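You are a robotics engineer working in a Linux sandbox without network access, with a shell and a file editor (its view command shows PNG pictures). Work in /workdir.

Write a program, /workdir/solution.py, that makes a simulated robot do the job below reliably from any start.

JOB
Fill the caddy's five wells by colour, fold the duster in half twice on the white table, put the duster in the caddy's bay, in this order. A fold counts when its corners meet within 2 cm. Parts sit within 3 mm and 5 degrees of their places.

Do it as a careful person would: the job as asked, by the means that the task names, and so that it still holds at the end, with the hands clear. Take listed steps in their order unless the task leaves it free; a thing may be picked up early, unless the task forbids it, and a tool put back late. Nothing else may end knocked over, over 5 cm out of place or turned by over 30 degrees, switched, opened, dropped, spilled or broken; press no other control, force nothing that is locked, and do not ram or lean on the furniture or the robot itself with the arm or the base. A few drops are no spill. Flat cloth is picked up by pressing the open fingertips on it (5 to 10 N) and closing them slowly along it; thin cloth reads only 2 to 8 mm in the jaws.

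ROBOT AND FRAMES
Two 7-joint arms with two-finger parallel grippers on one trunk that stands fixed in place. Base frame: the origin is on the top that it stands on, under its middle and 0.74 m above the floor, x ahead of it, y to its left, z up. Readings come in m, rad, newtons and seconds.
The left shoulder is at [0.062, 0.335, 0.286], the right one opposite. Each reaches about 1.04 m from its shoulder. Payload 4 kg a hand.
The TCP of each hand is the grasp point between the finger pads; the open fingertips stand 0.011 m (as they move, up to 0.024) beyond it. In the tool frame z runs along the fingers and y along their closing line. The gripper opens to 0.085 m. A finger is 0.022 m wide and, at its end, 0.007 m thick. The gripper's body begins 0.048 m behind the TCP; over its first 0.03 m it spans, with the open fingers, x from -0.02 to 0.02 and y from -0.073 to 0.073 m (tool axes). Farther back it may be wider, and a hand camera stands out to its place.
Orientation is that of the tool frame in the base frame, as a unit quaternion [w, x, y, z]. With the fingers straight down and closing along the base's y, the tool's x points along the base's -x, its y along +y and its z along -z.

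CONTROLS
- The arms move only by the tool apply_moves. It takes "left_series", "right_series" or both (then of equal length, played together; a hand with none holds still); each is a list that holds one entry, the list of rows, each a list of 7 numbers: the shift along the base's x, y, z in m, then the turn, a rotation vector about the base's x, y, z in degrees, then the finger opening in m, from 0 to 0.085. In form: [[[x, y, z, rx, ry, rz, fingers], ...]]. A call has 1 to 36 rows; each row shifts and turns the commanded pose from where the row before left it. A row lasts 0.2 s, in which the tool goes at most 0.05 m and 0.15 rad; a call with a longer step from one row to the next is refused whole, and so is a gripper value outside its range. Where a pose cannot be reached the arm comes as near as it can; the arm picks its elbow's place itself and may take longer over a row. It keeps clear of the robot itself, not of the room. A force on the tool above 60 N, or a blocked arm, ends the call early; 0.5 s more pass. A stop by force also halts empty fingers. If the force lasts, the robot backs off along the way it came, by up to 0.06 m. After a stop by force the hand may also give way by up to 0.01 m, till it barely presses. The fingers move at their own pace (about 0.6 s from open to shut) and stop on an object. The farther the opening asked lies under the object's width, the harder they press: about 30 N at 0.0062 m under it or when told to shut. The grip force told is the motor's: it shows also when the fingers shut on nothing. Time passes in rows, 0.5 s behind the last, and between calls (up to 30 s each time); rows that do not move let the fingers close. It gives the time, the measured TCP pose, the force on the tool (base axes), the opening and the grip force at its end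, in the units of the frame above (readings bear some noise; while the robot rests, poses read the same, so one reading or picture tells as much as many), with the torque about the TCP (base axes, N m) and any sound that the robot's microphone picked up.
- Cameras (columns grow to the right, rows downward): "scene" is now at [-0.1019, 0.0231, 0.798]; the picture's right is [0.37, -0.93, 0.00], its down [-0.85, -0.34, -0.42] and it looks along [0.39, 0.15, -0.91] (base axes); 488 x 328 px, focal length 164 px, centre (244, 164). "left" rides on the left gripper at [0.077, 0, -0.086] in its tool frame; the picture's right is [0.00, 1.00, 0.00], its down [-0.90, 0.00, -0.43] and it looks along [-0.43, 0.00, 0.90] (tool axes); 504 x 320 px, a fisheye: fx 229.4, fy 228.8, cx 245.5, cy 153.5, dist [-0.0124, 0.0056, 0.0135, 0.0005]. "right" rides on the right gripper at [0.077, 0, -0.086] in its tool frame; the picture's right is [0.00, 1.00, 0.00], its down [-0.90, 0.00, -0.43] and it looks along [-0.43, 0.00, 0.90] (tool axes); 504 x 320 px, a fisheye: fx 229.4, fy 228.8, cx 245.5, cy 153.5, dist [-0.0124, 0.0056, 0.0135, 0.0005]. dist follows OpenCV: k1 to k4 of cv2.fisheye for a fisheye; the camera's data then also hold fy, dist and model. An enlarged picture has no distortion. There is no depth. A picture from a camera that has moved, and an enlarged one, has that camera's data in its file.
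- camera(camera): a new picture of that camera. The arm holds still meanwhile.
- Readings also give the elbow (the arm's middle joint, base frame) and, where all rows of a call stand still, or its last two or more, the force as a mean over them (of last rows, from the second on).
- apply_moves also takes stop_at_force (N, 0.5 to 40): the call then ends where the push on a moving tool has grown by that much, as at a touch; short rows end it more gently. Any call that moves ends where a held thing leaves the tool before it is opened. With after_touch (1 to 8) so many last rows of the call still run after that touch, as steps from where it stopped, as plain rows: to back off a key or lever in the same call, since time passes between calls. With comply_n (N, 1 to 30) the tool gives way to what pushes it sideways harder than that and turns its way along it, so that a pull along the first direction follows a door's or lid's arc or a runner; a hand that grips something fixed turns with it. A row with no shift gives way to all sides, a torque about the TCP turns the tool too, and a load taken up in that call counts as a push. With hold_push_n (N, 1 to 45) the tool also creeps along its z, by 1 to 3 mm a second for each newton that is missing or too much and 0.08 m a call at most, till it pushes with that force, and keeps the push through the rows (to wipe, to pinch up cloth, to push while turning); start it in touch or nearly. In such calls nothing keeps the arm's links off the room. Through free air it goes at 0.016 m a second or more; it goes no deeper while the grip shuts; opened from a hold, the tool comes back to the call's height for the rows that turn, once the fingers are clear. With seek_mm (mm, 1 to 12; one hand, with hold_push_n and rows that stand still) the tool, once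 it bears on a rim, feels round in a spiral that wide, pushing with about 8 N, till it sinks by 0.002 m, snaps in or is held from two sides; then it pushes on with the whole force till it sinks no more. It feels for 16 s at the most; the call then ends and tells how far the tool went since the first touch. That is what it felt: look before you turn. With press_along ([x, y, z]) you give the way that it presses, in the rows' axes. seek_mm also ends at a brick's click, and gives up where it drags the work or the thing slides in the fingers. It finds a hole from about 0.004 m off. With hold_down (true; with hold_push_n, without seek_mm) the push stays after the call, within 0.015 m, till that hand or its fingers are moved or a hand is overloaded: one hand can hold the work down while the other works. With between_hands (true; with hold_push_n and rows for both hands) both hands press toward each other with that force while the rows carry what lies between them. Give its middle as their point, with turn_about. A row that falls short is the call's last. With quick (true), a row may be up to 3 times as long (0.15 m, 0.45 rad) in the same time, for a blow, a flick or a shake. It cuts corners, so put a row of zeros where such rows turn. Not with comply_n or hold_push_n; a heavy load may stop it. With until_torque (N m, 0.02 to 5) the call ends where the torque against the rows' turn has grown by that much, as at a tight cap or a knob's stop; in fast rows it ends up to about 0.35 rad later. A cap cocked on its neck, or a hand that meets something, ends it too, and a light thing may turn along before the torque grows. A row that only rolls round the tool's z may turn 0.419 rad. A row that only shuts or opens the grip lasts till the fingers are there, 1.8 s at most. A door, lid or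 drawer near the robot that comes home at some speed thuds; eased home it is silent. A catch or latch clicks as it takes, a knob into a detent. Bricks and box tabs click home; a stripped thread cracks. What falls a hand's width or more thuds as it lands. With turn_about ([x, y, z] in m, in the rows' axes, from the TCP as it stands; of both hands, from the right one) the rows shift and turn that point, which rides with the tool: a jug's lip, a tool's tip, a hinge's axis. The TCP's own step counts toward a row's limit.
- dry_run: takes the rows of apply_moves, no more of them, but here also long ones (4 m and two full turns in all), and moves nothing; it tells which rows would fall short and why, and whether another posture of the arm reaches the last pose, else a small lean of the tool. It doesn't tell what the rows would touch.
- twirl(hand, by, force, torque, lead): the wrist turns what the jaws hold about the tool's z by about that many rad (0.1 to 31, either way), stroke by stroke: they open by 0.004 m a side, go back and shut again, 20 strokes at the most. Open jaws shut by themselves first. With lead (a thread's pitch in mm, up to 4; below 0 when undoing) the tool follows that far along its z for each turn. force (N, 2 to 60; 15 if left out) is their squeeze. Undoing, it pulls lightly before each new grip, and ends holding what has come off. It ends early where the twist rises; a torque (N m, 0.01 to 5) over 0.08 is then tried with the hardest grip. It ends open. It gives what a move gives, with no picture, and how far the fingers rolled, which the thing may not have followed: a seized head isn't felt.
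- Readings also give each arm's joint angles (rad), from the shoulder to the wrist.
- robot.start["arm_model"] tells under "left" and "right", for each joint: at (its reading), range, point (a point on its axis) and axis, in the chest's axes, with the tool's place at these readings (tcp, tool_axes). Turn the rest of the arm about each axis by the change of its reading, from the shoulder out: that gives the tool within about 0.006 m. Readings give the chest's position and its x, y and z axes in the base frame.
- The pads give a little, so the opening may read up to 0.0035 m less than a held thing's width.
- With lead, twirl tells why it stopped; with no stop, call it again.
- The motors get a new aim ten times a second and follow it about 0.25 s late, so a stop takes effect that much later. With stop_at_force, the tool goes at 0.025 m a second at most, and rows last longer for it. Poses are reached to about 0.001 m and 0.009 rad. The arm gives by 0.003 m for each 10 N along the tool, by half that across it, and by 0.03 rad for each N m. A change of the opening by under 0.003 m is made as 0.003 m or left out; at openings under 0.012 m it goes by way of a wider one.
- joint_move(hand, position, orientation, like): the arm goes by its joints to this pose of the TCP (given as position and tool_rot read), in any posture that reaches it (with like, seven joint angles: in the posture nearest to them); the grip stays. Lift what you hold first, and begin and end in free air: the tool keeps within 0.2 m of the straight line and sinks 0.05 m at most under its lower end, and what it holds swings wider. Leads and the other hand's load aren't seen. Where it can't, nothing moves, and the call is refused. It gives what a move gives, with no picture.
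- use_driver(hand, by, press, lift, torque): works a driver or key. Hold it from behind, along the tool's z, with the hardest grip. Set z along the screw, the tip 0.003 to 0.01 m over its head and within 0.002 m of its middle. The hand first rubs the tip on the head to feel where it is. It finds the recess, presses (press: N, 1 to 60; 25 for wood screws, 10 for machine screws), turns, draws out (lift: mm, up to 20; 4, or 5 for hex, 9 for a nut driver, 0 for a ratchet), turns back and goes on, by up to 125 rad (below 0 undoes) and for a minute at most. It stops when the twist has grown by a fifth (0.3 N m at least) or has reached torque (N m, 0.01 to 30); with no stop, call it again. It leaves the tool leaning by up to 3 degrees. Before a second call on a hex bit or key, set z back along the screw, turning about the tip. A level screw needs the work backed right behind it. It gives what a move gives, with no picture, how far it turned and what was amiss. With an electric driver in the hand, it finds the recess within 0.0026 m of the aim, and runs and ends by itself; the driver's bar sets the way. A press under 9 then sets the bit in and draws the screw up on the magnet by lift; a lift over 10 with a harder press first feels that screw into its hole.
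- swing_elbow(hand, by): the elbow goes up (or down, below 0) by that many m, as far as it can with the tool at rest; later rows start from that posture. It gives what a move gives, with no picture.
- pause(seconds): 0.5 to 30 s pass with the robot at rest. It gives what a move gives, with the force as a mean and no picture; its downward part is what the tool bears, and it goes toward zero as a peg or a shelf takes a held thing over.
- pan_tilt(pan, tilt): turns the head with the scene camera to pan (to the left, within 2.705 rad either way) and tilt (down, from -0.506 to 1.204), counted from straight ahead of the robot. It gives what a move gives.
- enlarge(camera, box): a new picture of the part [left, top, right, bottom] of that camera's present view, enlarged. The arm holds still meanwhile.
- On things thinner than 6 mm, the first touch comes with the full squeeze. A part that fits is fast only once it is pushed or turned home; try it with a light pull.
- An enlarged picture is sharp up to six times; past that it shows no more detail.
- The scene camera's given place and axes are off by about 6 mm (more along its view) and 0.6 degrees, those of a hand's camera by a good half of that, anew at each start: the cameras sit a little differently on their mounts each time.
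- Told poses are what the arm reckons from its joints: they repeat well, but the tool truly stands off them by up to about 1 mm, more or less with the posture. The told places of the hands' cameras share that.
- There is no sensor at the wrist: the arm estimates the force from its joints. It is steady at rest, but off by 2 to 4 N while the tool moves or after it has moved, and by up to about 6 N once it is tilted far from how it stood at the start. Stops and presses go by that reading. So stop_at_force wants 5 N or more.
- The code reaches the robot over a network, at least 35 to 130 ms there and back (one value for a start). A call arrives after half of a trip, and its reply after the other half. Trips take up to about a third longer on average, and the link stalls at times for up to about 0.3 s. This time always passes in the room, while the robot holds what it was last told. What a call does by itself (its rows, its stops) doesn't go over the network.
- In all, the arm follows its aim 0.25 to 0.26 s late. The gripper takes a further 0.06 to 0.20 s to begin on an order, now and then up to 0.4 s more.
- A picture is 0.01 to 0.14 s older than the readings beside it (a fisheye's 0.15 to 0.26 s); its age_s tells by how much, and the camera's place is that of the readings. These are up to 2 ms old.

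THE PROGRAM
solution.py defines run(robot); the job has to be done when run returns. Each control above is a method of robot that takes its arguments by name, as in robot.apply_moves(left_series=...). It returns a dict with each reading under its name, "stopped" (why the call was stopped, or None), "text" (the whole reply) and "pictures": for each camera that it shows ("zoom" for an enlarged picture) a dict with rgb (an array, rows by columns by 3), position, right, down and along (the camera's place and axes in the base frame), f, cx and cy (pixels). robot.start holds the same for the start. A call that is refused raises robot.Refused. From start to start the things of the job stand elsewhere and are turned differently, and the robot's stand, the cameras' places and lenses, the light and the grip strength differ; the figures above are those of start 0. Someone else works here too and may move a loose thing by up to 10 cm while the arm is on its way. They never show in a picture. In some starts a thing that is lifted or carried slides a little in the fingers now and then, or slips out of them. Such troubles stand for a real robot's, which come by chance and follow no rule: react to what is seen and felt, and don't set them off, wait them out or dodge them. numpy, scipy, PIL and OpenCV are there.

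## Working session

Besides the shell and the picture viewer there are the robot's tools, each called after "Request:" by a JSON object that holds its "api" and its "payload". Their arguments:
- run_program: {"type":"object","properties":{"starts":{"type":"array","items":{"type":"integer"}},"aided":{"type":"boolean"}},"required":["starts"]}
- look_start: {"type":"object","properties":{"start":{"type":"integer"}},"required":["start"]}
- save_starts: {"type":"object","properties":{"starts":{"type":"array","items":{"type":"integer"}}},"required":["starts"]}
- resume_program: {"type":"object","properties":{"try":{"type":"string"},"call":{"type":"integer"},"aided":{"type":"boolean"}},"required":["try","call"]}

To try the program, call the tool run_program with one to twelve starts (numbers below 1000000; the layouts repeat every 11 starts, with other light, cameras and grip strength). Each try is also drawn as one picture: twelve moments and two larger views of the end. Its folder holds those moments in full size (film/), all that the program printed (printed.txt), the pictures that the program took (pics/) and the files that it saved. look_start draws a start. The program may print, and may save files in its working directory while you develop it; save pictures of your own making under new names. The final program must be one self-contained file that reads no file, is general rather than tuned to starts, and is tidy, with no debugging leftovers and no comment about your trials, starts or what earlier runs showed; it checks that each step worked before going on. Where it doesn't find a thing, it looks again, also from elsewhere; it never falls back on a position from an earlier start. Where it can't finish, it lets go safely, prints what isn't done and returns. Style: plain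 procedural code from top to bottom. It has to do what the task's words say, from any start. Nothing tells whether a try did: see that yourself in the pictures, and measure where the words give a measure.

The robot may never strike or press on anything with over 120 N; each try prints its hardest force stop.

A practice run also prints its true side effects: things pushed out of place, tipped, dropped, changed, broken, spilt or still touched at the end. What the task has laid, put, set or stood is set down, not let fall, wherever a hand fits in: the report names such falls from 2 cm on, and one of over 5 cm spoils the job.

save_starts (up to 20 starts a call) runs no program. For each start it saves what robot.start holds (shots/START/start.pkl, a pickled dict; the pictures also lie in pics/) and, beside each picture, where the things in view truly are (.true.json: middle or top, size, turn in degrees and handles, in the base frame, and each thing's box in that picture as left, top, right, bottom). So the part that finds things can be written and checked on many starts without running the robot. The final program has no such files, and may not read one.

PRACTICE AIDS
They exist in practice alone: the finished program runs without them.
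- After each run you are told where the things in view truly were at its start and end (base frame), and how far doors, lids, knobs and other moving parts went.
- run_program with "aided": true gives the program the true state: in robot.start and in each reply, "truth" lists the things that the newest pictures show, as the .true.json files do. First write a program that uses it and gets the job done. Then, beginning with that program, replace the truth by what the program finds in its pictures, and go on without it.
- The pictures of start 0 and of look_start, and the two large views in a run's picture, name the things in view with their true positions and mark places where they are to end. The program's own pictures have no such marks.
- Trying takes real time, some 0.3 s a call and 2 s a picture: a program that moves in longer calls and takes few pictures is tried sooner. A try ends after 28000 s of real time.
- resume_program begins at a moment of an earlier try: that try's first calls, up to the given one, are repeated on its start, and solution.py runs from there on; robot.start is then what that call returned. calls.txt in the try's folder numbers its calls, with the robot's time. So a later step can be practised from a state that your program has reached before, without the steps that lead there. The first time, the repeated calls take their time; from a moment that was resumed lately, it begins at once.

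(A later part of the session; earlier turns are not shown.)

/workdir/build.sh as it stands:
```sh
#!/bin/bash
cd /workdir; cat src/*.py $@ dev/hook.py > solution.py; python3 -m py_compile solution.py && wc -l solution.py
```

```bash
cd /workdir && cat src/a_head.py src/z_run.py dev/hook.py dev/resume.py dev/c6.py
```

```text
"""Fill the caddy's wells by colour, spread and fold the duster, lay it in the caddy's bay."""
import collections
import itertools

import cv2
import numpy as np
from scipy import ndimage, optimize
from scipy.spatial.distance import cdist
from scipy.spatial.transform import Rotation

HANDS = ("left", "right")
OPEN = 0.085
UP = np.array([0.0, 0.0, 1.0])

# What the program knows at the moment: the robot, its last readings and what it has seen.
S = {}


class Stuck(Exception):
    """A step that cannot be finished."""


def unit(v):
    v = np.asarray(v, float)
    return v / (np.linalg.norm(v) + 1e-12)


def wrap(deg):
    return (deg + 180.0) % 360.0 - 180.0


def heading(v):
    return np.degrees(np.arctan2(v[1], v[0]))


def toward(deg):
    return np.array([np.cos(np.radians(deg)), np.sin(np.radians(deg))])


def left_of(way):
    return np.array([-way[1], way[0]])


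def turned(points, turn):
    return points @ np.array([toward(turn), toward(turn + 90)])


def at(xy, z):
    return np.array([xy[0], xy[1], z], float)


def other(hand):
    return HANDS[1 - HANDS.index(hand)]


# ---------------------------------------------------------------- the job

def begin(robot):
    start = robot.start
    S.clear()
    S.update(robot=robot, now=start, aim={}, shoulder={}, lens={}, white={}, wells={}, loose={}, filled=set(),
             mount={camera: np.zeros(6) for camera in HANDS + ("scene",)},
             tall=np.zeros((0, 4)), heap=np.zeros((0, 4)))
    S["ruled out"] = []
    for hand in HANDS:
        joints = np.array(start["arm_model"][hand]["point"]) + start["chest position"]
        S["shoulder"][hand] = at(joints[0], joints[1, 2])
        S["aim"][hand] = make_pose((0, 0), 0, 0)
        resync(hand)
        S["lens"][hand] = prepare(start["pictures"][hand], hand)
        S["lens"][hand].update(tcp=np.array(start[hand + "_position"]), tool=measured_axes(hand))
    S["white"].clear()


def run(robot):
    begin(robot)
    try:
        for hand in HANDS:
            now = S["aim"][hand]
            move(hand, changed(now, z=0.39))
            if abs(S["now"][hand + "_joint angles"][2]) > 0.5:
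                move(hand, changed(now, (min(0, 0.38 - now[0]), 0), z=0.41))
                unwind(hand)
            park(hand)
        S["now"] = robot.pan_tilt(pan=0.0, tilt=1.2)
        S["lens"]["scene"] = look("scene")
        table = look("scene", [[x, y, 0] for x in (-0.2, 0.8) for y in (-0.75, 0.75)])
        survey_table(table)
        locate_caddy()
        trace("wells", S["wells"])
        calibrate_on_wells()
        trace("wells", S["wells"], S["mount"][S["near"]])
        survey(PARTS)
        calibrate_on_parts()
        survey_table(table)
        find_open_edges(table)
        fill_wells()
        park(S["near"])
        dump("wells")
        fold_duster()
    except Stuck as trouble:
        print("Not done:", trouble)


# ---- practice only
import time as _time
_LOG = open("log.txt", "w")
_T = {"t": 0, "n": 0, "truth": {}, "t0": _time.time()}
np.set_printoptions(precision=4, suppress=True, linewidth=200)
def trace(*a):
    print("[%d %.0fs]" % (_T["n"], _T["t"]), *[round(float(x), 4) if isinstance(x, (float, np.floating)) else x for x in a], file=_LOG, flush=True)
class _Robot:
    def __init__(self, robot):
        self._r = robot; self.start = robot.start; self.Refused = robot.Refused
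        self._see(robot.start)
    def _see(self, r):
        _T["t"] = r.get("time_s", _T["t"])
        for t in r.get("truth", []) or []:
            old = _T["truth"].get(t["name"])
            _T["truth"][t["name"]] = t
    def __getattr__(self, name):
        def call(**kw):
            try:
                r = getattr(self._r, name)(**kw)
            except self._r.Refused as e:
                trace("REFUSED", name, str(e)[:300]); raise
            _T["n"] += 1
            self._see(r)
            if name == "dry_run":
                if "fall short" in r["text"]: trace("DRY", r["text"][:200])
            elif r.get("stopped") and "stop_at_force" not in kw: trace("STOP", name, r["stopped"][:150])
            elif name == "apply_moves":
                extra = [l for l in r["text"].split("\n") if "short" in l or "sound" in l or "heard" in l]
                if extra: trace("NOTE", extra)
            if name in ("camera", "enlarge") and "truth" in r:
                import json
                with open("truth.jsonl", "a") as f: f.write(json.dumps({"n": _T["n"], "t": _T["t"], "pos": [float(x) for x in list(r["pictures"].values())[0]["position"]], "truth": r["truth"]}) + "\n")
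            return r
        return call
def dump(name):
    import pickle
    def slim(p): return {k: v for k, v in p.items() if k not in ("hsv", "balanced") and k not in HUES}
    d = {k: v for k, v in S.items() if k not in ("robot", "landmarks", "head saw")}
    d["lens"] = {k: slim(v) for k, v in S["lens"].items()}
    d["calls"] = _T["n"]
    pickle.dump(d, open(name + ".pkl", "wb"))
def _note(tag, pic):
    import pickle
    _T["k"] = _T.get("k", 0) + 1
    cv2.imwrite("s%02d_%s.png" % (_T["k"], tag), pic["rgb"][:, :, ::-1])
    t = _T["truth"].get("duster", {})
    c = np.array(t.get("own_corners", np.zeros((4, 3)))); d = np.linalg.norm(c[:, None] - c, axis=2)
    trace("TRUE", _T["k"], tag, (c * 1000).round().astype(int).tolist(), t.get("lies_open"), "dist", np.sort(d[np.triu_indices(4, 1)] * 1000).round().astype(int).tolist())
    pickle.dump((tag, {k: v for k, v in pic.items() if k not in ("hsv", "balanced") and k not in HUES}, t, S["white"].get(pic["camera"])), open("s%02d.pk" % _T["k"], "wb"))
_map_duster = map_duster
def map_duster(pic, spots, z):
    _note("seen" if pic["camera"] == "scene" or z > 0.01 else "side", pic); dump("at%d" % _T["n"]); return _map_duster(pic, spots, z)
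_run = run
def run(robot):
    try:
        _run(_Robot(robot))
    finally:
        dump("end")
        trace("END wall", _time.time() - _T["t0"], "cpu", _time.process_time())
_fold_duster, _see_duster = fold_duster, see_duster
_CAP = 600
def _start():
    import os, re
    m = re.search(r"start(\d+)", os.getcwd())
    return int(m[1]) if m else int(abs(S["shoulder"]["left"][2] + S["edge"] + S["wells"]["red"][0]) * 1e6)
def fold_duster():
    n = _start(); _T["cloth"] = _T["t"]
    S["variant"], S["variant2"] = (n % 2), (n // 2) % 2
    trace("variants", __import__("os").getcwd(), n, S["variant"], S["variant2"])
    _fold_duster()
def see_duster(z=0.002):
    seen = _see_duster(z)
    if _T["t"] - _T.get("cloth", _T["t"]) > _CAP: raise Stuck("practice time is up")
    return seen
def peek(tag, *hands):
    for hand in hands: _note(tag, look(hand))
def true_heights(tips):
    c = np.array(_T["truth"]["duster"]["own_corners"])
    return [c[np.argmin(np.linalg.norm(c[:, :2] - tip, axis=1)), 2] for tip in tips]
def glance(tag):
    if not _T.get("glances"): return
    look("scene")
    trace("GL", tag, (np.array(_T["truth"]["duster"]["own_corners"]) * 1000).round().astype(int).tolist())
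def side_peek():
    if _T.get("glances"): _note("mid", look("scene", [[x, y, z] for x in (0.1, 0.55) for y in (-0.3, 0.3) for z in (0, 0.1)]))

# ---- practice only: go on from a saved state
def restore(robot):
    import glob, pickle
    for f in ["/workdir/runs/" + r for r in open("/workdir/dev/states.txt").read().split()]:
        try: d = pickle.load(open(f, "rb"))
        except Exception: continue
        n = d.get("now")
        if n and abs(n["time_s"] - robot.start["time_s"]) < 4 and all(np.allclose(n[h + "_position"], robot.start[h + "_position"], atol=0.002) for h in HANDS):
            S.clear(); S.update(d); S["robot"] = robot; S["now"] = robot.start
            _T["n"] = d["calls"]; trace("restored", f)
            return
    raise RuntimeError("no state at %s" % robot.start["time_s"])
def run(robot):
    restore(robot)
    try:
        experiment()
    except Stuck as trouble:
        print("Not done:", trouble)
def true_corners():
    return np.array(_T["truth"]["duster"]["own_corners"])
def shot(tag, camera="scene", points=None):
    if points is None and camera == "scene": points = [[x, y, 0] for x in (0.03, 0.5) for y in (-0.33, 0.33)]
    pic = look(camera, points)
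    _T["k"] = _T.get("k", 0) + 1
    cv2.imwrite("s%02d_%s.png" % (_T["k"], tag), pic["rgb"][:, :, ::-1])
    t = _T["truth"].get("duster", {})
    trace("shot", _T["k"], tag, t.get("own_corners"), t.get("lies_open"), t.get("top_z"))
    import pickle
    pickle.dump((tag, {k: v for k, v in pic.items() if k not in ("hsv", "balanced")}, t, S["white"].get(camera)), open("s%02d.pk" % _T["k"], "wb"))
    return pic
def adopt(robot, f):
    import pickle
    d = pickle.load(open("/workdir/runs/" + f + "/end.pkl", "rb"))
    S.clear(); S.update(d); S["robot"] = robot; S["now"] = robot.start
    rest()
    for h in HANDS:
        S["aim"][h] = make_pose((0, 0), 0, 0, opening=S["now"][h + "_width"] if S["now"][h + "_width"] > 0.012 and S["now"][h + "_grip_force"] < 5 else 0.0); resync(h)
def run(robot):
    names = open("/workdir/dev/states.txt").read().split()
    if names[0] == "adopt": adopt(robot, names[1])
    else: restore(robot)
    try:
        experiment()
    except Stuck as trouble:
        print("Not done:", trouble)
def experiment():
    import json
    Q = json.load(open("/workdir/dev/P.json")); trace(Q)
    if "edges" not in S: S["edges"] = [(np.array([0.49, 0.0]), 180), (np.array([0.27, -0.45]), 90)]
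    _T["glances"] = True
    exec(Q.get("code", ""), globals())
    _T["cloth"] = _T["t"]; globals()["_CAP"] = Q.get("cap", 260)
    _fold_duster()
def no_spread(seen): raise Stuck("would spread")
```

```bash
cd /workdir && cat src/g_duster.py src/d_table.py
```

```text
# ---------------------------------------------------------------- seeing the duster

SIDE = 0.309
FINE = 0.001
PACE = 0.002  # from one point of a stretch of hem to the next


def duster_patch(pic, places, z):
    """Which of the places belong to the largest orange patch on the table."""
    orange = (from_above(pic, colour_map(pic, "orange"), places, z) > 0.5) & (places[..., 0] < S["edge"] + (0.01 if S["wall"] else 0.1))
    labels, count = ndimage.label(orange)
    if not count:
        return orange
    return ndimage.binary_fill_holes(labels == 1 + np.argmax(np.bincount(labels[orange])[1:]))


def map_duster(pic, spots, z):
    """What the picture shows round the spots, seen from above: places, the duster's patch and its shade."""
    low, high = spots.min(0) - 0.04, spots.max(0) + 0.04
    places = np.dstack(np.meshgrid(np.arange(low[0], high[0], FINE), np.arange(low[1], high[1], FINE), indexing="ij"))
    shade = np.log(from_above(pic, pic["balanced"][..., 1], places, z, 1.0) + 0.02).astype(np.float32)
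    seen = {"pic": pic, "places": places, "patch": duster_patch(pic, places, z), "shade": shade}
    return dict(seen, corners=find_corners(seen))


def see_duster(z=0.002):
    """Maps the duster with the head's camera, or with a hand's where that can't see it."""
    for hand, place in [("scene", None)] + [(h, (0.2, y)) for y in (0, 0.3, -0.3) for h in HANDS]:
        if hand == "scene" or view(hand, at(place, 0), 0.45, 10, (0, 40, -40)):
            wide = look(hand, [[x, y, 0] for x in (-0.15, 0.65) for y in (-0.6, 0.6)] if hand == "scene" else None)
            spots = MAP[duster_patch(wide, MAP, z)]
            if len(spots) > 50:
                close = look(hand, [around(spot, 0.03, z, z) for spot in spots[::5]])
                return map_duster(close, spots, z)
    raise Stuck("the duster was not found on the table")


def nudged(image, shift):
    """The map as seen shift (in cells) further on."""
    return cv2.warpAffine(image, np.array([[1, 0, -shift[1]], [0, 1, -shift[0]]], float), image.shape[::-1],
                          borderMode=cv2.BORDER_REPLICATE)


def along_line(image, way, first, last):
    """The map's mean from first to last cells along way."""
    steps = np.arange(first, last + 1, 2)
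    return sum(nudged(image, way * step) for step in steps) / len(steps)


def read_map(seen, image, spots):
    return ndimage.map_coordinates(image, np.moveaxis((spots - seen["places"][0, 0]) / FINE, -1, 0), order=1, mode="nearest")


def free_depth(seen, tip, inward):
    """How far in from a corner's tip the cloth lies smooth."""
    depths = np.arange(0.018, 0.08, 0.002)
    spots = tip + depths[:, None, None] * inward + np.linspace(-0.006, 0.006, 5)[:, None] * left_of(inward)
    shade = read_map(seen, ndimage.gaussian_filter(seen["shade"], 1.5), spots)
    rough = ((np.abs(shade - np.median(shade[:4])) > 0.2) | (read_map(seen, seen["patch"] * 1.0, spots) < 0.5)).any(1)
    return depths[np.argmax(rough)] if rough.any() else depths[-1]


def find_corners(seen):
    """The duster's corners that show, where two dark hems end at a right angle, the clearest first."""
    shade, patch = ndimage.gaussian_filter(seen["shade"], 0.8), seen["patch"].astype(np.float32)
    turns = np.arange(0, 360, 10)
    arms = np.zeros((2, len(turns)) + patch.shape, np.float32)
    for k, turn in enumerate(turns):
        way = toward(turn)
        across = left_of(way) * 5.5
        inner, outer = nudged(shade, across) - shade, nudged(shade, -across) - shade
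        hem = np.clip(np.minimum(np.minimum(inner, outer + 0.08), 0.95 - inner) / 0.28, 0, 1) * patch * nudged(patch, across)
        for side, sign in enumerate((1, -1)):
            beyond = along_line(hem, sign * way, -15, -7)
            arms[side, (k + side * 18) % 36] = along_line(hem, sign * way, 7, 25) - 0.5 * beyond
    scores = np.array([np.minimum(arms[0], np.roll(arms[1], -spread, axis=0)) - 0.04 * abs(spread - 9) for spread in (8, 9, 10)])
    best = scores.max((0, 1))
    corners = []
    for i, j in np.argwhere((best == ndimage.maximum_filter(best, 21)) & (best > 0.45)):
        spread, k = np.unravel_index(np.argmax(scores[:, :, i, j]), scores.shape[:2])
        inward = toward(turns[k] + 40 + 5 * spread)
        tip = seen["places"][i, j] - 0.0035 * inward
        outside = np.round([i, j] + 11 * toward(heading(inward) + np.array([-110, 110, 180])).T).astype(int)
        bare = 1 - patch[tuple(np.clip(outside, 0, np.array(patch.shape) - 1).T)].mean()
        if all(np.linalg.norm(tip - corner["tip"]) > 0.01 for corner in corners):
            corners.append({"tip": tip, "inward": inward, "clear": best[i, j], "bare": bare, "depth": free_depth(seen, tip, inward)})
    return sorted(corners, key=lambda corner: -corner["clear"])


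def outline_of(seen):
    """The points of the duster's outline, the way into the cloth at each, and which lie on the dark hem."""
    contours, _ = cv2.findContours(seen["patch"].astype(np.uint8), cv2.RETR_EXTERNAL, cv2.CHAIN_APPROX_NONE)
    outline = seen["places"][0, 0] + max(contours, key=len)[:, 0, ::-1] * FINE
    inward = toward(heading((np.roll(outline, -8, axis=0) - np.roll(outline, 8, axis=0)).T) + 90).T
    shades = [read_map(seen, seen["shade"], outline + depth * inward) for depth in (0.002, 0.01)]
    return outline, inward, ndimage.median_filter(shades[1] - shades[0], 9, mode="wrap") > 0.22


def hem_runs(seen):
    """The unbroken stretches of hem on the duster's outline, anticlockwise: points, ways along, and how far in it lies smooth."""
    outline = ndimage.gaussian_filter1d(outline_of(seen)[0], 2, axis=0, mode="wrap")
    length = np.append(0, np.cumsum(np.linalg.norm(np.diff(outline, axis=0), axis=1)))
    points = np.array([np.interp(np.arange(0, length[-1], PACE), length, column) for column in outline.T]).T
    ways = toward(heading((np.roll(points, -3, axis=0) - np.roll(points, 3, axis=0)).T)).T
    spots = points + np.arange(72)[:, None, None] * FINE * left_of(ways.T).T
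    shade = read_map(seen, ndimage.gaussian_filter(seen["shade"], 0.6), spots)
    step = (shade[5:11] - shade[1:7] - np.abs(shade[9:15] - shade[5:11])).max(0)
    crossed = np.median(np.abs(np.roll(shade, 1, axis=1) - np.roll(shade, -1, axis=1))[8:16], axis=0) > 0.14
    bent = np.sum(np.roll(ways, 7, axis=0) * np.roll(ways, -7, axis=0), axis=1) < 0.62
    good = ndimage.median_filter(step > 0.17, 11, mode="wrap") & ~crossed & ~bent
    rough = (np.abs(shade[12:] - shade[9:-3]) > 0.16) | (read_map(seen, seen["patch"] * 1.0, spots[12:]) < 0.5)
    free = (10 + np.where(rough.any(0), rough.argmax(0), len(rough))) * FINE
    order = np.roll(np.arange(len(good)), -np.argmin(good))
    labels, count = ndimage.label(good[order])
    runs = [order[labels == k + 1] for k in range(count)]
    return [{"points": points[run], "ways": ways[run], "free": free[run]} for run in runs if len(run) > 20]


def four_corners(seen, hemmed=False):
    """Where the sides of a four-sided patch meet, anticlockwise: the tip and the ways to the next and the last corner.

    With hemmed, only the hem counts as a side. A corner whose sides don't show is None.
    """
    outline, inward, hem = outline_of(seen)
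    box = cv2.boxPoints(cv2.minAreaRect((outline * 1000).astype(np.float32))).astype(float) / 1000
    box = box[np.argsort(heading((box - box.mean(0)).T))]
    corners = []
    for k, rough in enumerate(box):
        sides, lines = [box[k - 3] - rough, box[k - 1] - rough], []
        for side, across in (sides, sides[::-1]):
            along, off = (outline - rough) @ unit(side), (outline - rough) @ unit(across)
            near = (along > 0.025) & (along < 0.48 * np.linalg.norm(side)) & (off < 0.045) & (inward @ unit(across) > 0.9)
            points = outline[near & (hem | (not hemmed))]
            if len(points) > 0.14 * np.linalg.norm(side) / FINE:
                fit = cv2.fitLine((points * 1000).astype(np.float32), cv2.DIST_HUBER, 0, 0.01, 0.01).ravel().astype(float)
                lines.append((fit[:2] * np.sign(fit[:2] @ side), fit[2:] / 1000))
        if len(lines) < 2 or abs(lines[0][0] @ lines[1][0]) > 0.4:
            corners.append(None)
            continue
        tip = np.linalg.solve([left_of(way) for way, _ in lines], [left_of(way) @ point for way, point in lines])
        corners.append({"tip": tip, "ways": [way for way, _ in lines]})
    return corners


def judged(seen, tip, inward):
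    """The corner that belongs at tip, with how it lies: flat, rough, or hidden under the cloth."""
    near = [(np.linalg.norm(corner["tip"] - tip), corner["clear"], corner["inward"] @ inward) for corner in seen["corners"]]
    outline, _, hem = outline_of(seen)
    apart = np.linalg.norm(outline - tip, axis=1)
    if any(off < 0.012 and clear > 0.9 and square_on > 0.9 for off, clear, square_on in near):
        lies, close = "flat", outline[apart < apart.min() + 0.015]
        tip = close[np.argsort(close @ inward)[:3]].mean(0)
    elif (any(off < 0.09 and clear > 0.8 or off < 0.007 for off, clear, _ in near)
          or hem[apart < apart.min() + 0.012].mean() > 0.8):
        lies = "rough"
    else:
        lies = "hidden"
    return {"tip": tip, "inward": inward, "lies": lies}


def sheet_corners(seen):
    """The judged corners of a duster that lies nearly open, as far as their hems show."""
    corners = four_corners(seen, hemmed=True) if share_open(seen) > 0.85 else []
    return [judged(seen, corner["tip"], unit(sum(corner["ways"]))) for corner in corners if corner]


def creases_of(seen, tips):
    """The two pairs of facing edge middles, each with the way in from there, by which a flat duster can be folded."""
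    outline, middles = outline_of(seen)[0], []
    for a, b in zip(tips, np.roll(tips, -1, axis=0)):
        middle, inward = (a + b) / 2, left_of(unit(b - a))
        near = outline[np.argsort(np.linalg.norm(outline - middle, axis=1))[:20]]
        middles.append({"spot": middle + inward * np.mean((near - middle) @ inward), "inward": inward})
    return sorted(zip(middles, middles[2:]), key=lambda pair: abs(pair[0]["inward"][0]))


def slackest(corners):
    """The two corners of the open duster that lie too close to each other by the most, and by how much."""
    tips = np.array([corner["tip"] for corner in corners])
    skew = np.linalg.norm(tips[0] - tips[2]) - np.linalg.norm(tips[1] - tips[3])
    lacks = [(SIDE - side, k, k - 3) for k, side in enumerate(sides_of(tips))] + [(0.66 * skew, 1, 3), (-0.66 * skew, 0, 2)]
    lack, a, b = max(lacks)
    return [corners[a], corners[b]], lack


def sides_of(corners):
    return np.linalg.norm(np.roll(corners, -1, axis=0) - corners, axis=1)


def share_open(seen):
    return seen["patch"].sum() * (FINE / SIDE) ** 2


def unmoved(seen):
    """Whether the head's camera shows no cloth beside the place where the duster was seen."""
    if seen["pic"]["camera"] != "scene":
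        return True
    spots = seen["places"][seen["patch"]][::400]
    places = square(spots.mean(0), 0.33, 0.002)
    pic = look("scene", [around(spot, 0.07) for spot in spots])
    now, before = (from_above(p, colour_map(p, "orange"), places, 0.002) > 0.5 for p in (pic, seen["pic"]))
    value = from_above(pic, pic["hsv"][..., 2], places, 0.002)
    now &= value > 0.5 * np.median(value[before])
    new = now & ~ndimage.binary_dilation(before, iterations=2) & (places[..., 0] < S["edge"] - 0.005)
    new &= ndimage.binary_propagation(now & before, mask=now)
    trace("unmoved", new.sum(), now.sum())
    return new.sum() < 60


def folded_corners(seen, way):
    """The corners of the folded duster, anticlockwise, first the two of the side that faces way; None if it isn't four-sided."""
    corners = four_corners(seen)
    if None in corners:
        return None
    tips = np.array([corner["tip"] for corner in corners])
    return np.roll(tips, -np.argmax((tips + np.roll(tips, -1, axis=0)) @ way), axis=0)


def moved(corners, place, turn, share=1.0):
    """The corners on that share of the way on which their middle goes to place and they turn."""
    middle = corners.mean(0)
    return middle + share * (place - middle) + turned(corners - middle, share * turn)


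def refitted(seen, corners, usable):
    """The corners of the folded duster, moved to fit the usable points of its outline; None if they don't."""
    def misses(shift):
        tips = moved(corners, shift[:2], shift[2])
        return np.min([to_segment(outline, a, b) for a, b in zip(tips, np.roll(tips, 1, axis=0))], axis=0)

    outline = outline_of(seen)[0][::3]
    outline = outline[usable(outline)]
    if len(outline) < 40:
        return None
    best = optimize.least_squares(misses, [*corners.mean(0), 0], loss="soft_l1", f_scale=0.002, x_scale=[0.001, 0.001, 0.3]).x
    trace("refit", best, np.percentile(misses(best), [50, 85, 100]), moved(corners, best[:2], best[2]).round(3).tolist())
    return moved(corners, best[:2], best[2]) if np.percentile(misses(best), 85) < 0.006 else None


def found_again(seen, corners):
    """The corners of the folded duster, which may have been slid and may hang over the table's edge; None if its shape has changed."""
    return refitted(seen, moved(corners, seen["places"][seen["patch"]].mean(0), 0), lambda points: beyond_edges(points) < -0.008)


def dragged(corners, out):
    """The corners of the folded duster, which is held on the side of out, going by the part of it that still lies flat."""
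    limit = (corners @ out).min() + 0.1
    seen = map_duster(look("scene", [around(corner, 0.05) for corner in corners]), corners, 0.005)
    tips = refitted(seen, corners, lambda points: points @ out < limit) if seen["patch"].any() else None
    return corners if tips is None else tips


# ---------------------------------------------------------------- the table and what stands on it

LEAFLET = (0.42, 0.134, 0.265)  # the length of its sloping face, how far back the top edge is, and how high


def obstacles(but=None, duster=True):
    """What the tools have to keep clear of, as rows (x, y, radius, height)."""
    rows = [S["tall"], S["heap"]] if duster else [S["tall"]]
    if S["wells"]:
        rows.append(bay_walls())
    for part in PARTS:
        colour = part["colour"]
        if colour in S["wells"]:
            top = WELL_FLOOR + part["height"] if colour in S["filled"] else WELL_TOP
            rows.append([[*S["wells"][colour], part["radius"] + 0.005, top]])
        if colour in S["loose"] and colour != but:
            foot, axis = S["loose"][colour]
            top = part["height"] if axis[2] > 0.7 else 2 * part["radius"]
            rows.append([[*(foot + axis * part["height"] * t)[:2], part["radius"], top] for t in (0, 0.5, 1)])
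    return np.vstack(rows)


def robot_feet():
    """Where the post and the arms stand on the table, as rows (x, y, radius)."""
    return np.array([[0.01, 0, 0.055]] + [[*shoulder[:2], 0.07] for shoulder in S["shoulder"].values()])


def note_heap(pic):
    """Notes where the duster lies, as a thing to keep clear of."""
    cells = MAP[::2, ::2]
    seen = from_above(pic, colour_map(pic, "orange"), cells, 0.025) > 0.5
    places = cells[seen & (cells[..., 0] > -0.1) & (cells[..., 0] < 0.55) & (np.abs(cells[..., 1]) < 0.45)]
    S["heap"] = np.column_stack([places, np.full(len(places), 0.012), np.full(len(places), 0.075)])


def on_leaflet(stands, spots):
    """Points of the leaflet's face for its stands (x, y, heading); spots are (across, up), 0 to 1 on the face."""
    stands = np.atleast_2d(stands)
    front = toward(stands[:, 2]).T[:, None]
    across, up = spots[:, :1] - 0.5, spots[:, 1:]
    flat = stands[:, None, :2] + front * LEAFLET[1] * (0.5 - up) + front[..., ::-1] * [-1, 1] * LEAFLET[0] * across
    return np.concatenate([flat, np.broadcast_to(LEAFLET[2] * up, flat.shape[:2] + (1,))], axis=2)


def find_leaflet(pic, value):
    """Where the leaflet stands (x, y, the heading of its face), by its print and then by its outline."""
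    paper = ndimage.grey_closing(value, 9)
    plain = ndimage.minimum_filter(pic["hsv"][..., 1], 9) < 0.13
    printed = (paper - value > 0.1 * paper) & (paper > 0.78) & plain & (ndimage.maximum_filter(colour_map(pic, "orange"), 7) < 0.3)
    dense = np.clip(ndimage.uniform_filter(printed.astype(float), 11) / 0.15, 0, 1)
    inside = np.array(list(itertools.product(np.linspace(0.06, 0.94, 7), np.linspace(0.1, 0.9, 4))))
    rim = np.array([spot for t in np.linspace(0.04, 0.96, 16) for spot in ((t, 0), (t, 1), (0, t), (1, t))])
    outward = ((rim == 1) * 1.0 - (rim == 0)) / [LEAFLET[0], LEAFLET[2]]

    def shown(image, stands, spots):
        return sample(image, project(pic, on_leaflet(stands, spots)))

    def edges(stand):
        steps = [shown(value, stand, rim + outward * d) for d in (-0.004, 0.004)]
        return np.sqrt(np.minimum(np.abs(steps[0] - steps[1]), 0.25)).mean()

    stands = np.array([(x, y, turn + 180 * (x > 0.2)) for x in np.arange(-0.25, 0.56, 0.02)
                       for y in np.arange(-0.7, 0.71, 0.03) for turn in range(-56, 57, 8)])
    scores = shown(dense, stands, inside).mean(1) - shown(dense, stands, (rim + 0.04 * outward)[::5]).mean(1)
    rough = stands[np.argmax(scores)]
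    near = rough + list(itertools.product(np.arange(-0.03, 0.031, 0.006), np.arange(-0.04, 0.041, 0.008), range(-8, 9, 2)))
    stand, clear = climb(edges, max(near, key=edges), [0.003, 0.004, 1])
    trace("leaflet", rough, scores.max(), stand, clear)
    return stand if scores.max() > 0.35 else None


def open_edge(pic, inland, nearest, farthest, band):
    """Where the table ends when coming from the heading inland, between those distances."""
    steps, way = np.arange(nearest, farthest, 0.001), toward(inland)
    places = -steps[:, None, None] * way + np.arange(*band, 0.01)[:, None] * np.abs(left_of(way))
    value = np.log(from_above(pic, pic["hsv"][..., 2] * (1 - pic["hsv"][..., 1]), places, outside=np.nan) + 0.05)
    fall = np.clip(np.nan_to_num(value[:-12] - value[12:]), -0.5, 0.5).mean(1)
    fall = ndimage.gaussian_filter1d(fall, 3)
    return -steps[np.argmax(fall) + 6] * way


def survey_table(pic):
    """Finds the table's far edge, a wall behind it if there is one, and the standing leaflet."""
    pic["pose"] = camera_pose(pic)
    note_heap(pic)
    places = np.dstack(np.meshgrid(np.arange(0.1, 0.85, 0.0025), np.arange(-0.25, 0.25, 0.0025), indexing="ij"))
    x = places[..., 0]
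    saturation, value = (from_above(pic, pic["hsv"][..., k], places) for k in (1, 2))
    white = np.median(value[(x < 0.35) & (saturation < 0.15)])
    duster = (from_above(pic, colour_map(pic, "orange"), places) > 0.3) & (x < 0.4)
    top = ((saturation < 0.15) & (value > 0.7 * white) | duster).mean(1)
    S["edge"] = x[np.argmax((top < 0.4) & (x[:, 0] > 0.3)), 0] - 0.005

    board = ndimage.grey_closing(value, 9)
    wall = (board - value > 0.13 * board)[(x > S["edge"] + 0.1) & (value > 0)].mean() > 0.03
    rows = [[S["edge"] + 0.015, y, 0.015, 1.0] for y in np.arange(-0.9, 0.9, 0.02)] if wall else []
    S["wall"], S["leaflet"] = wall, find_leaflet(pic, pic["hsv"][..., 2] / white)
    if S["leaflet"] is not None:
        spots = np.array(list(itertools.product(np.linspace(0, 1, 22), np.linspace(-0.04, 1, 14))))
        spots = np.vstack([spots, [(t, up) for t in np.linspace(0, 1, 22) for up in (1.2, 1.4)]])
        rows += [[x, y, 0.006, min(z + 0.02, 0.275)] for x, y, z in on_leaflet(S["leaflet"], spots)[0]]
    S["tall"] = np.reshape(rows, (-1, 4))
    trace("table", S["edge"], wall)


def find_open_edges(pic):
    """Notes the table's open edges, as a place and the heading inland: the far one, if no wall stands there, and the far hand's."""
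    inland = 90 if S["near"] == "left" else -90
    S["edges"] = [(open_edge(pic, inland, 0.36, 0.6, (0.27, S["edge"] - 0.02)) + [S["edge"] - 0.22, 0], inland)]
    if not S["wall"]:
        S["edges"].insert(0, (open_edge(pic, 180, S["edge"] - 0.04, S["edge"] + 0.04, (-0.3, 0.3)), 180))
    trace("edges", S["edges"])


def beyond_edges(points):
    return np.max([(spot - points[..., :2]) @ toward(inland) for spot, inland in S["edges"]], axis=0)


def drop_risk(poses, load):
    """What a slip on this way would cost: falls from high up, near an edge or onto other things."""
    xy = poses[:, :2]
    things = obstacles()
    things = np.vstack([things[things[:, 3] < 0.5, :3], robot_feet() + [0, 0, 0.06]])
    beside = (np.linalg.norm(xy[:, None] - things[:, :2], axis=2) - things[:, 2]).min(1)
    brink = 0 if S["wall"] else np.clip((xy[:, 0] - S["edge"] + 0.14) / 0.1, 0, 2) ** 2
    fall = poses[:, 2] - load
    return np.sum(fall * 25 + np.clip(1 - beside / 0.06, 0, 1) * 3 + brink * (2 + fall * 60))
```

```bash
cd /workdir && ./build.sh dev/resume.py dev/c6.py && ls runs/074_start26/pics | head -20 && cat dev/lib.py dev/fake.py dev/q6.py
```

```text
2861 solution.py
000_left.json
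000_left.png
000_right.json
000_right.png
000_scene.json
000_scene.png
010_scene.json
010_scene.png
011_zoom.json
011_zoom.png
012_left.json
012_left.png
017_zoom.json
017_zoom.png
022_zoom.json
022_zoom.png
026_zoom.json
026_zoom.png
027_zoom.json
027_zoom.png
import json,glob,pickle,os,sys
for f in sorted(glob.glob('/workdir/src/*.py')): exec(compile(open(f).read(),f,'exec'))
def reset():
    S['mount']={c:np.zeros(6) for c in ('left','right','scene')}; S['white']={}
reset()
def load(png,camera=None):
    j=json.load(open(png[:-4]+'.json')); j['rgb']=cv2.imread(png)[:,:,::-1].copy()
    camera=camera or ('scene' if j['position'][2]>0.75 else 'left')
    return prepare(j,camera)
def save(name,im):
    if im.dtype!=np.uint8: im=(np.clip(im,0,1)*255).astype(np.uint8)
    cv2.imwrite('/workdir/pics/'+name+'.png',im[:,:,::-1] if im.ndim==3 else im)
def grid(ims,cols):
    H=max(i.shape[0] for i in ims);W=max(i.shape[1] for i in ims)
    cols=min(cols,len(ims));rows=(len(ims)+cols-1)//cols
    m=np.zeros((rows*H,cols*W,3),np.uint8)
    for k,i in enumerate(ims):
        if i.dtype!=np.uint8: i=(np.clip(i,0,1)*255).astype(np.uint8)
        if i.ndim==2: i=np.dstack([i]*3)
        r,c=divmod(k,cols);m[r*H:r*H+i.shape[0],c*W:c*W+i.shape[1]]=i
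    return m
def trace(*a): pass
def loadpk(f):
    tag,pic,t,white=pickle.load(open(f,'rb'))
    S['white'][pic['camera']]=white; pose=pic['pose']
    p=prepare({k:v for k,v in pic.items() if k not in HUES},pic['camera']); p['pose']=pose; return p,t
__name__='x'
exec(open('/workdir/dev/tv.py').read())
import time
np.set_printoptions(precision=3,suppress=True,linewidth=200)
def trace(*a):
    if a[0] not in('pinched',): print('   ',*a)
def in_reach(p): return True
def play(paths,**k):
    for h,p in paths.items():
        rows=np.array(rows_of(S['aim'][h],p)); assert np.linalg.norm(rows[:,:3],axis=1).max()<0.05 and np.linalg.norm(rows[:,3:6],axis=1).max()<8.6,rows
        S['aim'][h]=p[-1].copy()
    return True
def rest(*a): pass
def unmoved(s): return True
def raise_elbow(h): pass
def width(h): return 0.0035
def peek(*a): pass
def follow_caddy(p): return False
def look(h,pts=None): return None
def state(d):
    S.clear(); S.update(pickle.load(open('/workdir/runs/'+d+'/wells.pkl','rb'))); S.update({"heap": np.zeros((0, 4)), "tried": [], "shares": [], "laid by": [], "touch-ups": 0,'variant':1}); S['now']['stopped']=None
    S["edges"] = [(np.array([S['edge']-0.22, 0.45]), -90)] if S['wall'] else [(np.array([S["edge"], 0.0]), 180), (np.array([S['edge']-0.22, -0.5 if S['edge']<0.46 else -0.4]), 90)]
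    for h in HANDS: S['aim'][h]=parked(h)
def rect(back_mid,way,length,depth):
    half=length/2*left_of(way); return back_mid+np.array([-half,half,half-depth*way,-half-depth*way])
def glance(*a): pass
def side_peek(): pass
def dragged(c,o): return c
exec(open('/workdir/dev/fake.py').read())
def creases_of(seen,tips):
    m=[{"spot":(a+b)/2,"inward":left_of(unit(b-a))} for a,b in zip(tips,np.roll(tips,-1,axis=0))]
    return sorted(zip(m,m[2:]),key=lambda pair: abs(pair[0]["inward"][0]))
for d in sys.argv[1:]:
    state(d); print(d,S['edge'],S['wall'],bay_frame()[0])
    way=toward(S['edges'][0][1]); t0=time.time()
    sheet=rect(S['edges'][0][0]+0.335*way,way,SIDE,SIDE)
    plan=plan_first_fold(None,[{'tip':t} for t in sheet]); print(' fold1',plan and len(plan['stops']),round(time.time()-t0,1)); t0=time.time()
    if not plan: continue
    print([{h[0]:p[3:6].round().tolist() for h,p in s.items()} for s in plan['stops'][1::2]])
    mid=np.mean([p[:2] for p in plan['stops'][-1].values()],axis=0)
    strip=rect(mid+0.01*plan['way'],plan['way'],SIDE,SIDE/2)
    strip=slide_to_brink(None, strip, S['edges'][-1], ends_of_strip(strip), lambda tips: plan_second_fold(tips, 55)); print(' slide',strip is not None,round(time.time()-t0,1)); t0=time.time()
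    if strip is None: continue
    park(*HANDS)
    plan=plan_second_fold(strip); print(' fold2',plan['hand'],[p.round(3).tolist() for p in over_the_fold(plan,strip,strip)[::4]],round(time.time()-t0,1)); t0=time.time()
    done=second_fold(None,strip,plan); park(*HANDS)
    pack=rect(strip.mean(0),done['way'],SIDE/2,SIDE/2)
    for closed in (0,1):
        for h in HANDS: S['aim'][h]=parked(h)
        tips=slide_to_brink(None, pack, S['edges'][0], holds_on_pack(pack, closed), lambda tips: plan_carry(tips, closed, 45)); print(' slide',tips is not None,round(time.time()-t0,1)); t0=time.time()
        if tips is None: continue
        plan=plan_carry(tips,closed); print(plan['reach'][-1],plan['lift'][-1]); park(*HANDS)
        print(carry_to_bay(None,tips,closed,plan),round(time.time()-t0,1))
```

Request:
{"api": "resume_program", "payload": {"try": "074_start26", "call": 387, "aided": true}}

```text
start 26: the program ran to its end; ended at 839 s after 129 calls; force stops 0; side effects: none; picture: runs/082_start26/film.png
truly, at the start (base frame, m): glue stick middle [0.225, -0.04, 0.046], turned -166.0 degrees; oil bottle middle [0.364, 0.069, 0.044], turned -101.0 degrees; nozzle tube middle [0.066, -0.2, 0.031], turned 100.0 degrees; paste bottle middle [0.392, -0.232, 0.035], turned -137.0 degrees; grease pot middle [0.186, 0.043, 0.025], turned 23.0 degrees; duster middle [0.295, 0.25, 0.021], its own corners [[0.33, 0.265, 0.001], [0.254, 0.355, 0.001], [0.351, 0.279, 0.001], [0.233, 0.133, 0.001]], 24% lying open; white table top [0.14, 0.25, 0.0], turned -90.0 degrees; caddy's bay top [0.323, 0.575, 0.004], turned -90.0 degrees; care caddy middle [0.29, 0.575, 0.011], turned 90.0 degrees
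truly, at the end (base frame, m): glue stick middle [0.182, 0.492, 0.05], turned -130.0 degrees; oil bottle middle [0.183, 0.536, 0.048], turned 31.0 degrees; nozzle tube middle [0.183, 0.578, 0.035], turned 159.0 degrees; paste bottle middle [0.184, 0.618, 0.039], turned -49.0 degrees; grease pot middle [0.184, 0.663, 0.029], turned 172.0 degrees; duster middle [0.328, 0.58, 0.011], its own corners [[0.404, 0.505, 0.006], [0.408, 0.507, 0.005], [0.398, 0.517, 0.016], [0.404, 0.519, 0.017]], 26% lying open; white table top [0.14, 0.25, 0.0], turned -90.0 degrees; caddy's bay top [0.321, 0.578, 0.004], turned -91.0 degrees; care caddy middle [0.288, 0.579, 0.011], turned 89.0 degrees
```

```bash
cd /workdir && grep -v "^\[.*GL " runs/082_start26/log.txt | cut -c1-260
```

```text
[387 636s] restored /workdir/runs/074_start26/at387.pkl
[387 636s] {'cap': 260, 'code': 'spread=no_spread'}
[392 641s] TRUE 1 seen [[444, -170, 1], [129, -148, 4], [149, 164, 1], [462, 143, 1]] 1.0 dist [313, 314, 314, 316, 442, 446]
[392 641s] round 0 1.0142 ['flat', 'flat', 'flat', 'flat']
[392 641s] lack 0.0026 [0.3091 0.3079 0.3064 0.307 ]
[392 641s] plan 0.0734 3.6099 [-1. -0.] [ 0.305 -0.   ] {'right': array([86.3901, 10.    ,  0.    ]), 'left': array([-93.6099,   0.    ,   0.    ])}
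[392 641s] plan 0.1082 -85.9997 [-1. -0.] [ 0.305 -0.   ] {'right': array([-4.0003,  0.    ,  0.    ]), 'left': array([-4.0003,  0.    ,  0.    ])}
[392 641s] fold 1
[395 647s] unmoved 0 20158
[400 660s] pinched [('right', 0.0264, 0.0048), ('left', 0.0256, 0.0024)] 7
[402 666s] laid True [0.0024, 0.0024] 
[405 671s] laid True [0.0024, 0.0024] 
[417 686s] TRUE 2 seen [[447, -159, 2], [446, -158, 1], [443, 158, 1], [446, 152, 1]] 0.53 dist [2, 7, 310, 311, 316, 317]
[417 686s] neat 1 [0.3116 0.1517 0.314  0.1514] 0.5061
[417 686s] round 1 0.5061 []
[417 686s] slide right [ 0.3685 -0.0019] [ 0.3679 -0.3155] -0.0596
[420 691s] unmoved 0 11023
[432 711s] TRUE 3 seen [[448, -464, -10], [446, -463, -12], [441, -154, 1], [445, -160, 1]] 0.51 dist [3, 7, 303, 304, 309, 310]
[432 711s] refit [ 0.3676 -0.3106  0.2854] [0.0013 0.0021 0.0049] [[0.29, -0.155], [0.293, -0.467], [0.445, -0.467], [0.442, -0.153]]
[432 711s] round 1 0.4981 []
[432 711s] slide right [ 0.3676 -0.3106] [ 0.3679 -0.3155] -0.5951
[435 716s] unmoved 0 10967
[447 729s] TRUE 4 seen [[449, -464, -12], [447, -463, -14], [442, -156, 1], [445, -162, 1]] 0.51 dist [3, 7, 301, 302, 307, 308]
[447 729s] refit [ 0.3675 -0.3126  0.4876] [0.0016 0.0024 0.0039] [[0.29, -0.157], [0.293, -0.469], [0.445, -0.469], [0.442, -0.155]]
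[447 729s] round 1 0.4958 []
[447 729s] fold 2
[447 729s] second right [ 0.3809 -0.4561] [ 0.0089 -1.    ] 55 0 55
[450 734s] unmoved 0 11854
[452 736s] TRUE 5 under [[445, -470, -7], [443, -469, -8], [442, -156, 1], [445, -162, 1]] 0.52 dist [2, 7, 307, 308, 313, 314]
[454 740s] taken 0.0031
[455 740s] TRUE 6 taken [[444, -474, -4], [444, -473, -5], [442, -157, 1], [446, -163, 1]] 0.52 dist [1, 7, 310, 311, 316, 317]
[456 740s] TRUE 7 seen [[444, -474, -4], [444, -473, -5], [442, -157, 1], [446, -163, 1]] 0.52 dist [1, 7, 310, 311, 316, 317]
[456 740s] refit [ 0.3675 -0.3137 -0.2635] [0.0006 0.0013 0.0041] [[0.291, -0.158], [0.292, -0.47], [0.444, -0.471], [0.443, -0.157]]
[458 745s] TRUE 8 seen [[444, -329, 156], [437, -339, 155], [442, -161, 1], [446, -167, 1]] 0.29 dist [7, 12, 224, 229, 231, 235]
[458 745s] refit [ 0.3663 -0.3175 -0.0022] [0.0007 0.0021 0.0043] [[0.29, -0.162], [0.291, -0.473], [0.443, -0.474], [0.441, -0.16]]
[465 757s] elbow right [ 0.2524 -0.031   0.5112] [0.1479, 0.0362, 0.4731]
[470 763s] TRUE 9 seen [[442, -151, 9], [441, -159, 10], [443, -161, 1], [446, -165, 1]] 0.26 dist [5, 8, 9, 12, 13, 17]
[470 763s] neat 2 [0.164  0.16   0.1515 0.1486] 0.264
[470 763s] round 2 0.264 []
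[470 763s] slide right [ 0.3642 -0.2347] [ 0.422  -0.2103] -25.0419
[473 769s] unmoved 0 5178
[485 784s] TRUE 10 seen [[528, -169, -2], [525, -175, 1], [519, -177, -16], [520, -183, -16]] 0.26 dist [6, 7, 18, 18, 19, 21]
[485 784s] refit [ 0.422  -0.2097  0.7671] [0.0007 0.0015 0.0081] [[0.318, -0.248], [0.469, -0.314], [0.522, -0.163], [0.379, -0.113]]
[485 784s] round 2 0.2582 []
[485 784s] fold 3
[488 790s] unmoved 0 6183
[490 792s] TRUE 11 under [[525, -171, 23], [523, -177, 22], [522, -180, 15], [525, -185, 15]] 0.26 dist [6, 6, 8, 11, 12, 16]
[492 797s] taken 0.0071
[493 797s] TRUE 12 taken [[524, -170, 31], [523, -174, 30], [523, -181, 20], [526, -184, 24]] 0.26 dist [4, 6, 12, 12, 16, 16]
[494 797s] TRUE 13 seen [[524, -170, 31], [523, -174, 30], [523, -181, 20], [526, -184, 24]] 0.26 dist [4, 6, 12, 12, 16, 16]
[494 797s] refit [ 0.4309 -0.2061 -2.8943] [0.0003 0.0006 0.0032] [[0.325, -0.24], [0.472, -0.313], [0.533, -0.165], [0.393, -0.107]]
[494 797s] bite 0.033
[499 813s] over the bay [ 0.7033 -0.7109] 0.0041 [  0.3771   0.5157   0.0434  33.9617 -10.5453  45.993    0.    ]
[500 813s] caddy 0.3248 [0.0057 0.0079 2.5546] 0.418
[502 818s] TRUE 14 laid [[391, 518, 48], [393, 521, 45], [391, 528, 43], [397, 530, 45]] 0.25 dist [5, 7, 8, 10, 11, 14]
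[507 825s] caddy stays 0.8413
[508 825s] TRUE 15 seen [[404, 505, 6], [408, 507, 5], [398, 517, 16], [404, 519, 17]] 0.26 dist [5, 6, 17, 17, 18, 18]
[508 825s] in bay 1.0 [-0.0008  0.0033]
[508 825s] neat 2 [0.1535 0.1552 0.1611 0.1323] 0.2493
[512 831s] elbow left [0.0652 0.3349 0.7068] [-0.009, 0.447, 0.6839]
[516 839s] unwind left [0.293, -0.363, 0.88, 1.812, 0.394, 1.44, -0.768] True [-1.086, -0.155, -0.075, 1.777, 0.044, 1.354, -0.307]
[516 839s] END wall 273.202 cpu 10.1265
```

View /workdir/runs/082_start26/film.png

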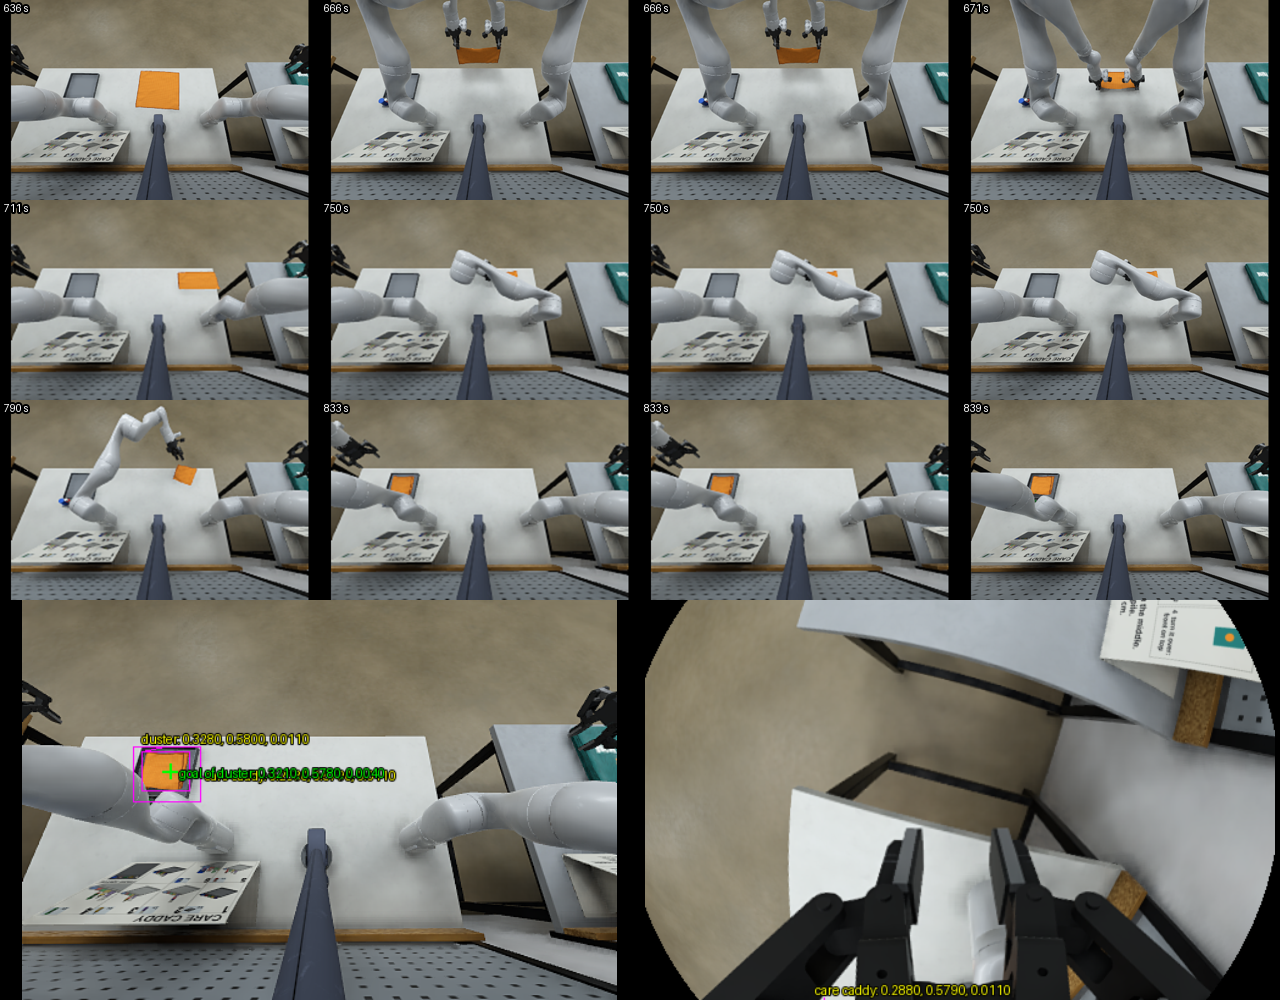

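```bash
cd /workdir && grep -E "second|TRUE (4|5|6|7|8|9|10) |refit|GL over" runs/081_start26/log.txt | cut -c1-220; echo; grep -E "GL over" runs/082_start26/log.txt; cat dev/mp.py; python3 dev/mp.py 3 420 082_start26:5-6 082_start26:9-9 082_start26:12-12 082_start26:14-15
```

```text
[433 714s] refit [0.3618 0.0168 3.2787] [0.0011 0.0019 0.0037] [[0.528, 0.069], [0.221, 0.115], [0.195, -0.034], [0.504, -0.083]]
[433 714s] second right [ 0.4977 -0.0166] [ 0.9882 -0.1531] 35 0 25
[438 722s] TRUE 4 under [[199, -38, 2], [200, -33, 1], [504, -70, -7], [502, -75, -1]] 0.49 dist [5, 8, 305, 305, 306, 307]
[441 726s] TRUE 5 taken [[211, -41, 1], [209, -35, 1], [519, -74, 2], [517, -74, 3]] 0.49 dist [2, 6, 308, 310, 310, 312]
[442 726s] TRUE 6 seen [[211, -41, 1], [209, -35, 1], [519, -74, 2], [517, -74, 3]] 0.49 dist [2, 6, 308, 310, 310, 312]
[442 726s] refit [0.3735 0.0157 0.9658] [0.0007 0.0015 0.0024] [[0.539, 0.071], [0.231, 0.112], [0.207, -0.038], [0.517, -0.082]]
[444 731s] TRUE 7 seen [[211, -41, 1], [209, -35, 1], [406, -42, 145], [397, -44, 137]] 0.31 dist [6, 12, 230, 232, 242, 244]
[444 731s] refit [0.3734 0.016  0.145 ] [0.0008 0.0019 0.003 ] [[0.539, 0.071], [0.23, 0.112], [0.207, -0.038], [0.517, -0.081]]
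[446 736s] GL over [[203, -39, 1], [201, -33, 1], [222, -37, 39], [222, -41, 38]]
[457 756s] TRUE 8 seen [[202, -39, 1], [201, -33, 1], [208, -40, 16], [204, -37, 19]] 0.27 dist [6, 6, 16, 18, 18, 19]
[473 783s] TRUE 9 seen [[515, 41, -5], [508, 34, -13], [512, 47, 15], [514, 40, 18]] 0.27 dist [8, 13, 21, 23, 31, 32]
[473 783s] refit [ 0.4053  0.0404 -0.0568] [0.0014 0.0023 0.0037] [[0.404, 0.15], [0.296, 0.04], [0.407, -0.07], [0.515, 0.041]]
[488 803s] TRUE 10 seen [[519, 39, -6], [512, 33, -14], [516, 45, 14], [518, 38, 17]] 0.27 dist [8, 12, 21, 23, 31, 32]
[488 803s] refit [ 0.4091  0.039  -0.0804] [0.0012 0.002  0.004 ] [[0.408, 0.149], [0.299, 0.039], [0.41, -0.071], [0.518, 0.039]]
[497 819s] refit [ 0.4185  0.0397 -0.7038] [0.0007 0.0012 0.0022] [[0.419, 0.15], [0.309, 0.041], [0.418, -0.071], [0.528, 0.039]]

[460 750s] GL over [[443, -155, 18], [440, -159, 17], [442, -161, 1], [446, -166, 1]]
# montage of raw pictures: cols width DIR:1-5,7 ...
import sys,glob,cv2,numpy as np
cols,W=int(sys.argv[1]),int(sys.argv[2]); ims=[]
for spec in sys.argv[3:]:
    d,ks=spec.split(':')
    for part in ks.split(','):
        a,b=part.split('-') if '-' in part else (part,part)
        for k in range(int(a),int(b)+1):
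            for f in glob.glob('/workdir/runs/%s/s%02d_*.png'%(d,k)):
                im=cv2.imread(f); s=min(W/im.shape[1],W*0.8/im.shape[0]); im=cv2.resize(im,None,fx=s,fy=s,interpolation=cv2.INTER_AREA)
                cv2.putText(im,d[9:]+' '+f.split('/')[-1][1:-4],(3,14),0,0.5,(255,0,0),1); ims.append(im)
H=max(i.shape[0] for i in ims); rows=-(-len(ims)//cols); m=np.zeros((rows*H,cols*W,3),np.uint8)
for k,i in enumerate(ims): r,c=divmod(k,cols); m[r*H:r*H+i.shape[0],c*W:c*W+i.shape[1]]=i
cv2.imwrite('/workdir/pics/m.png',m)
```

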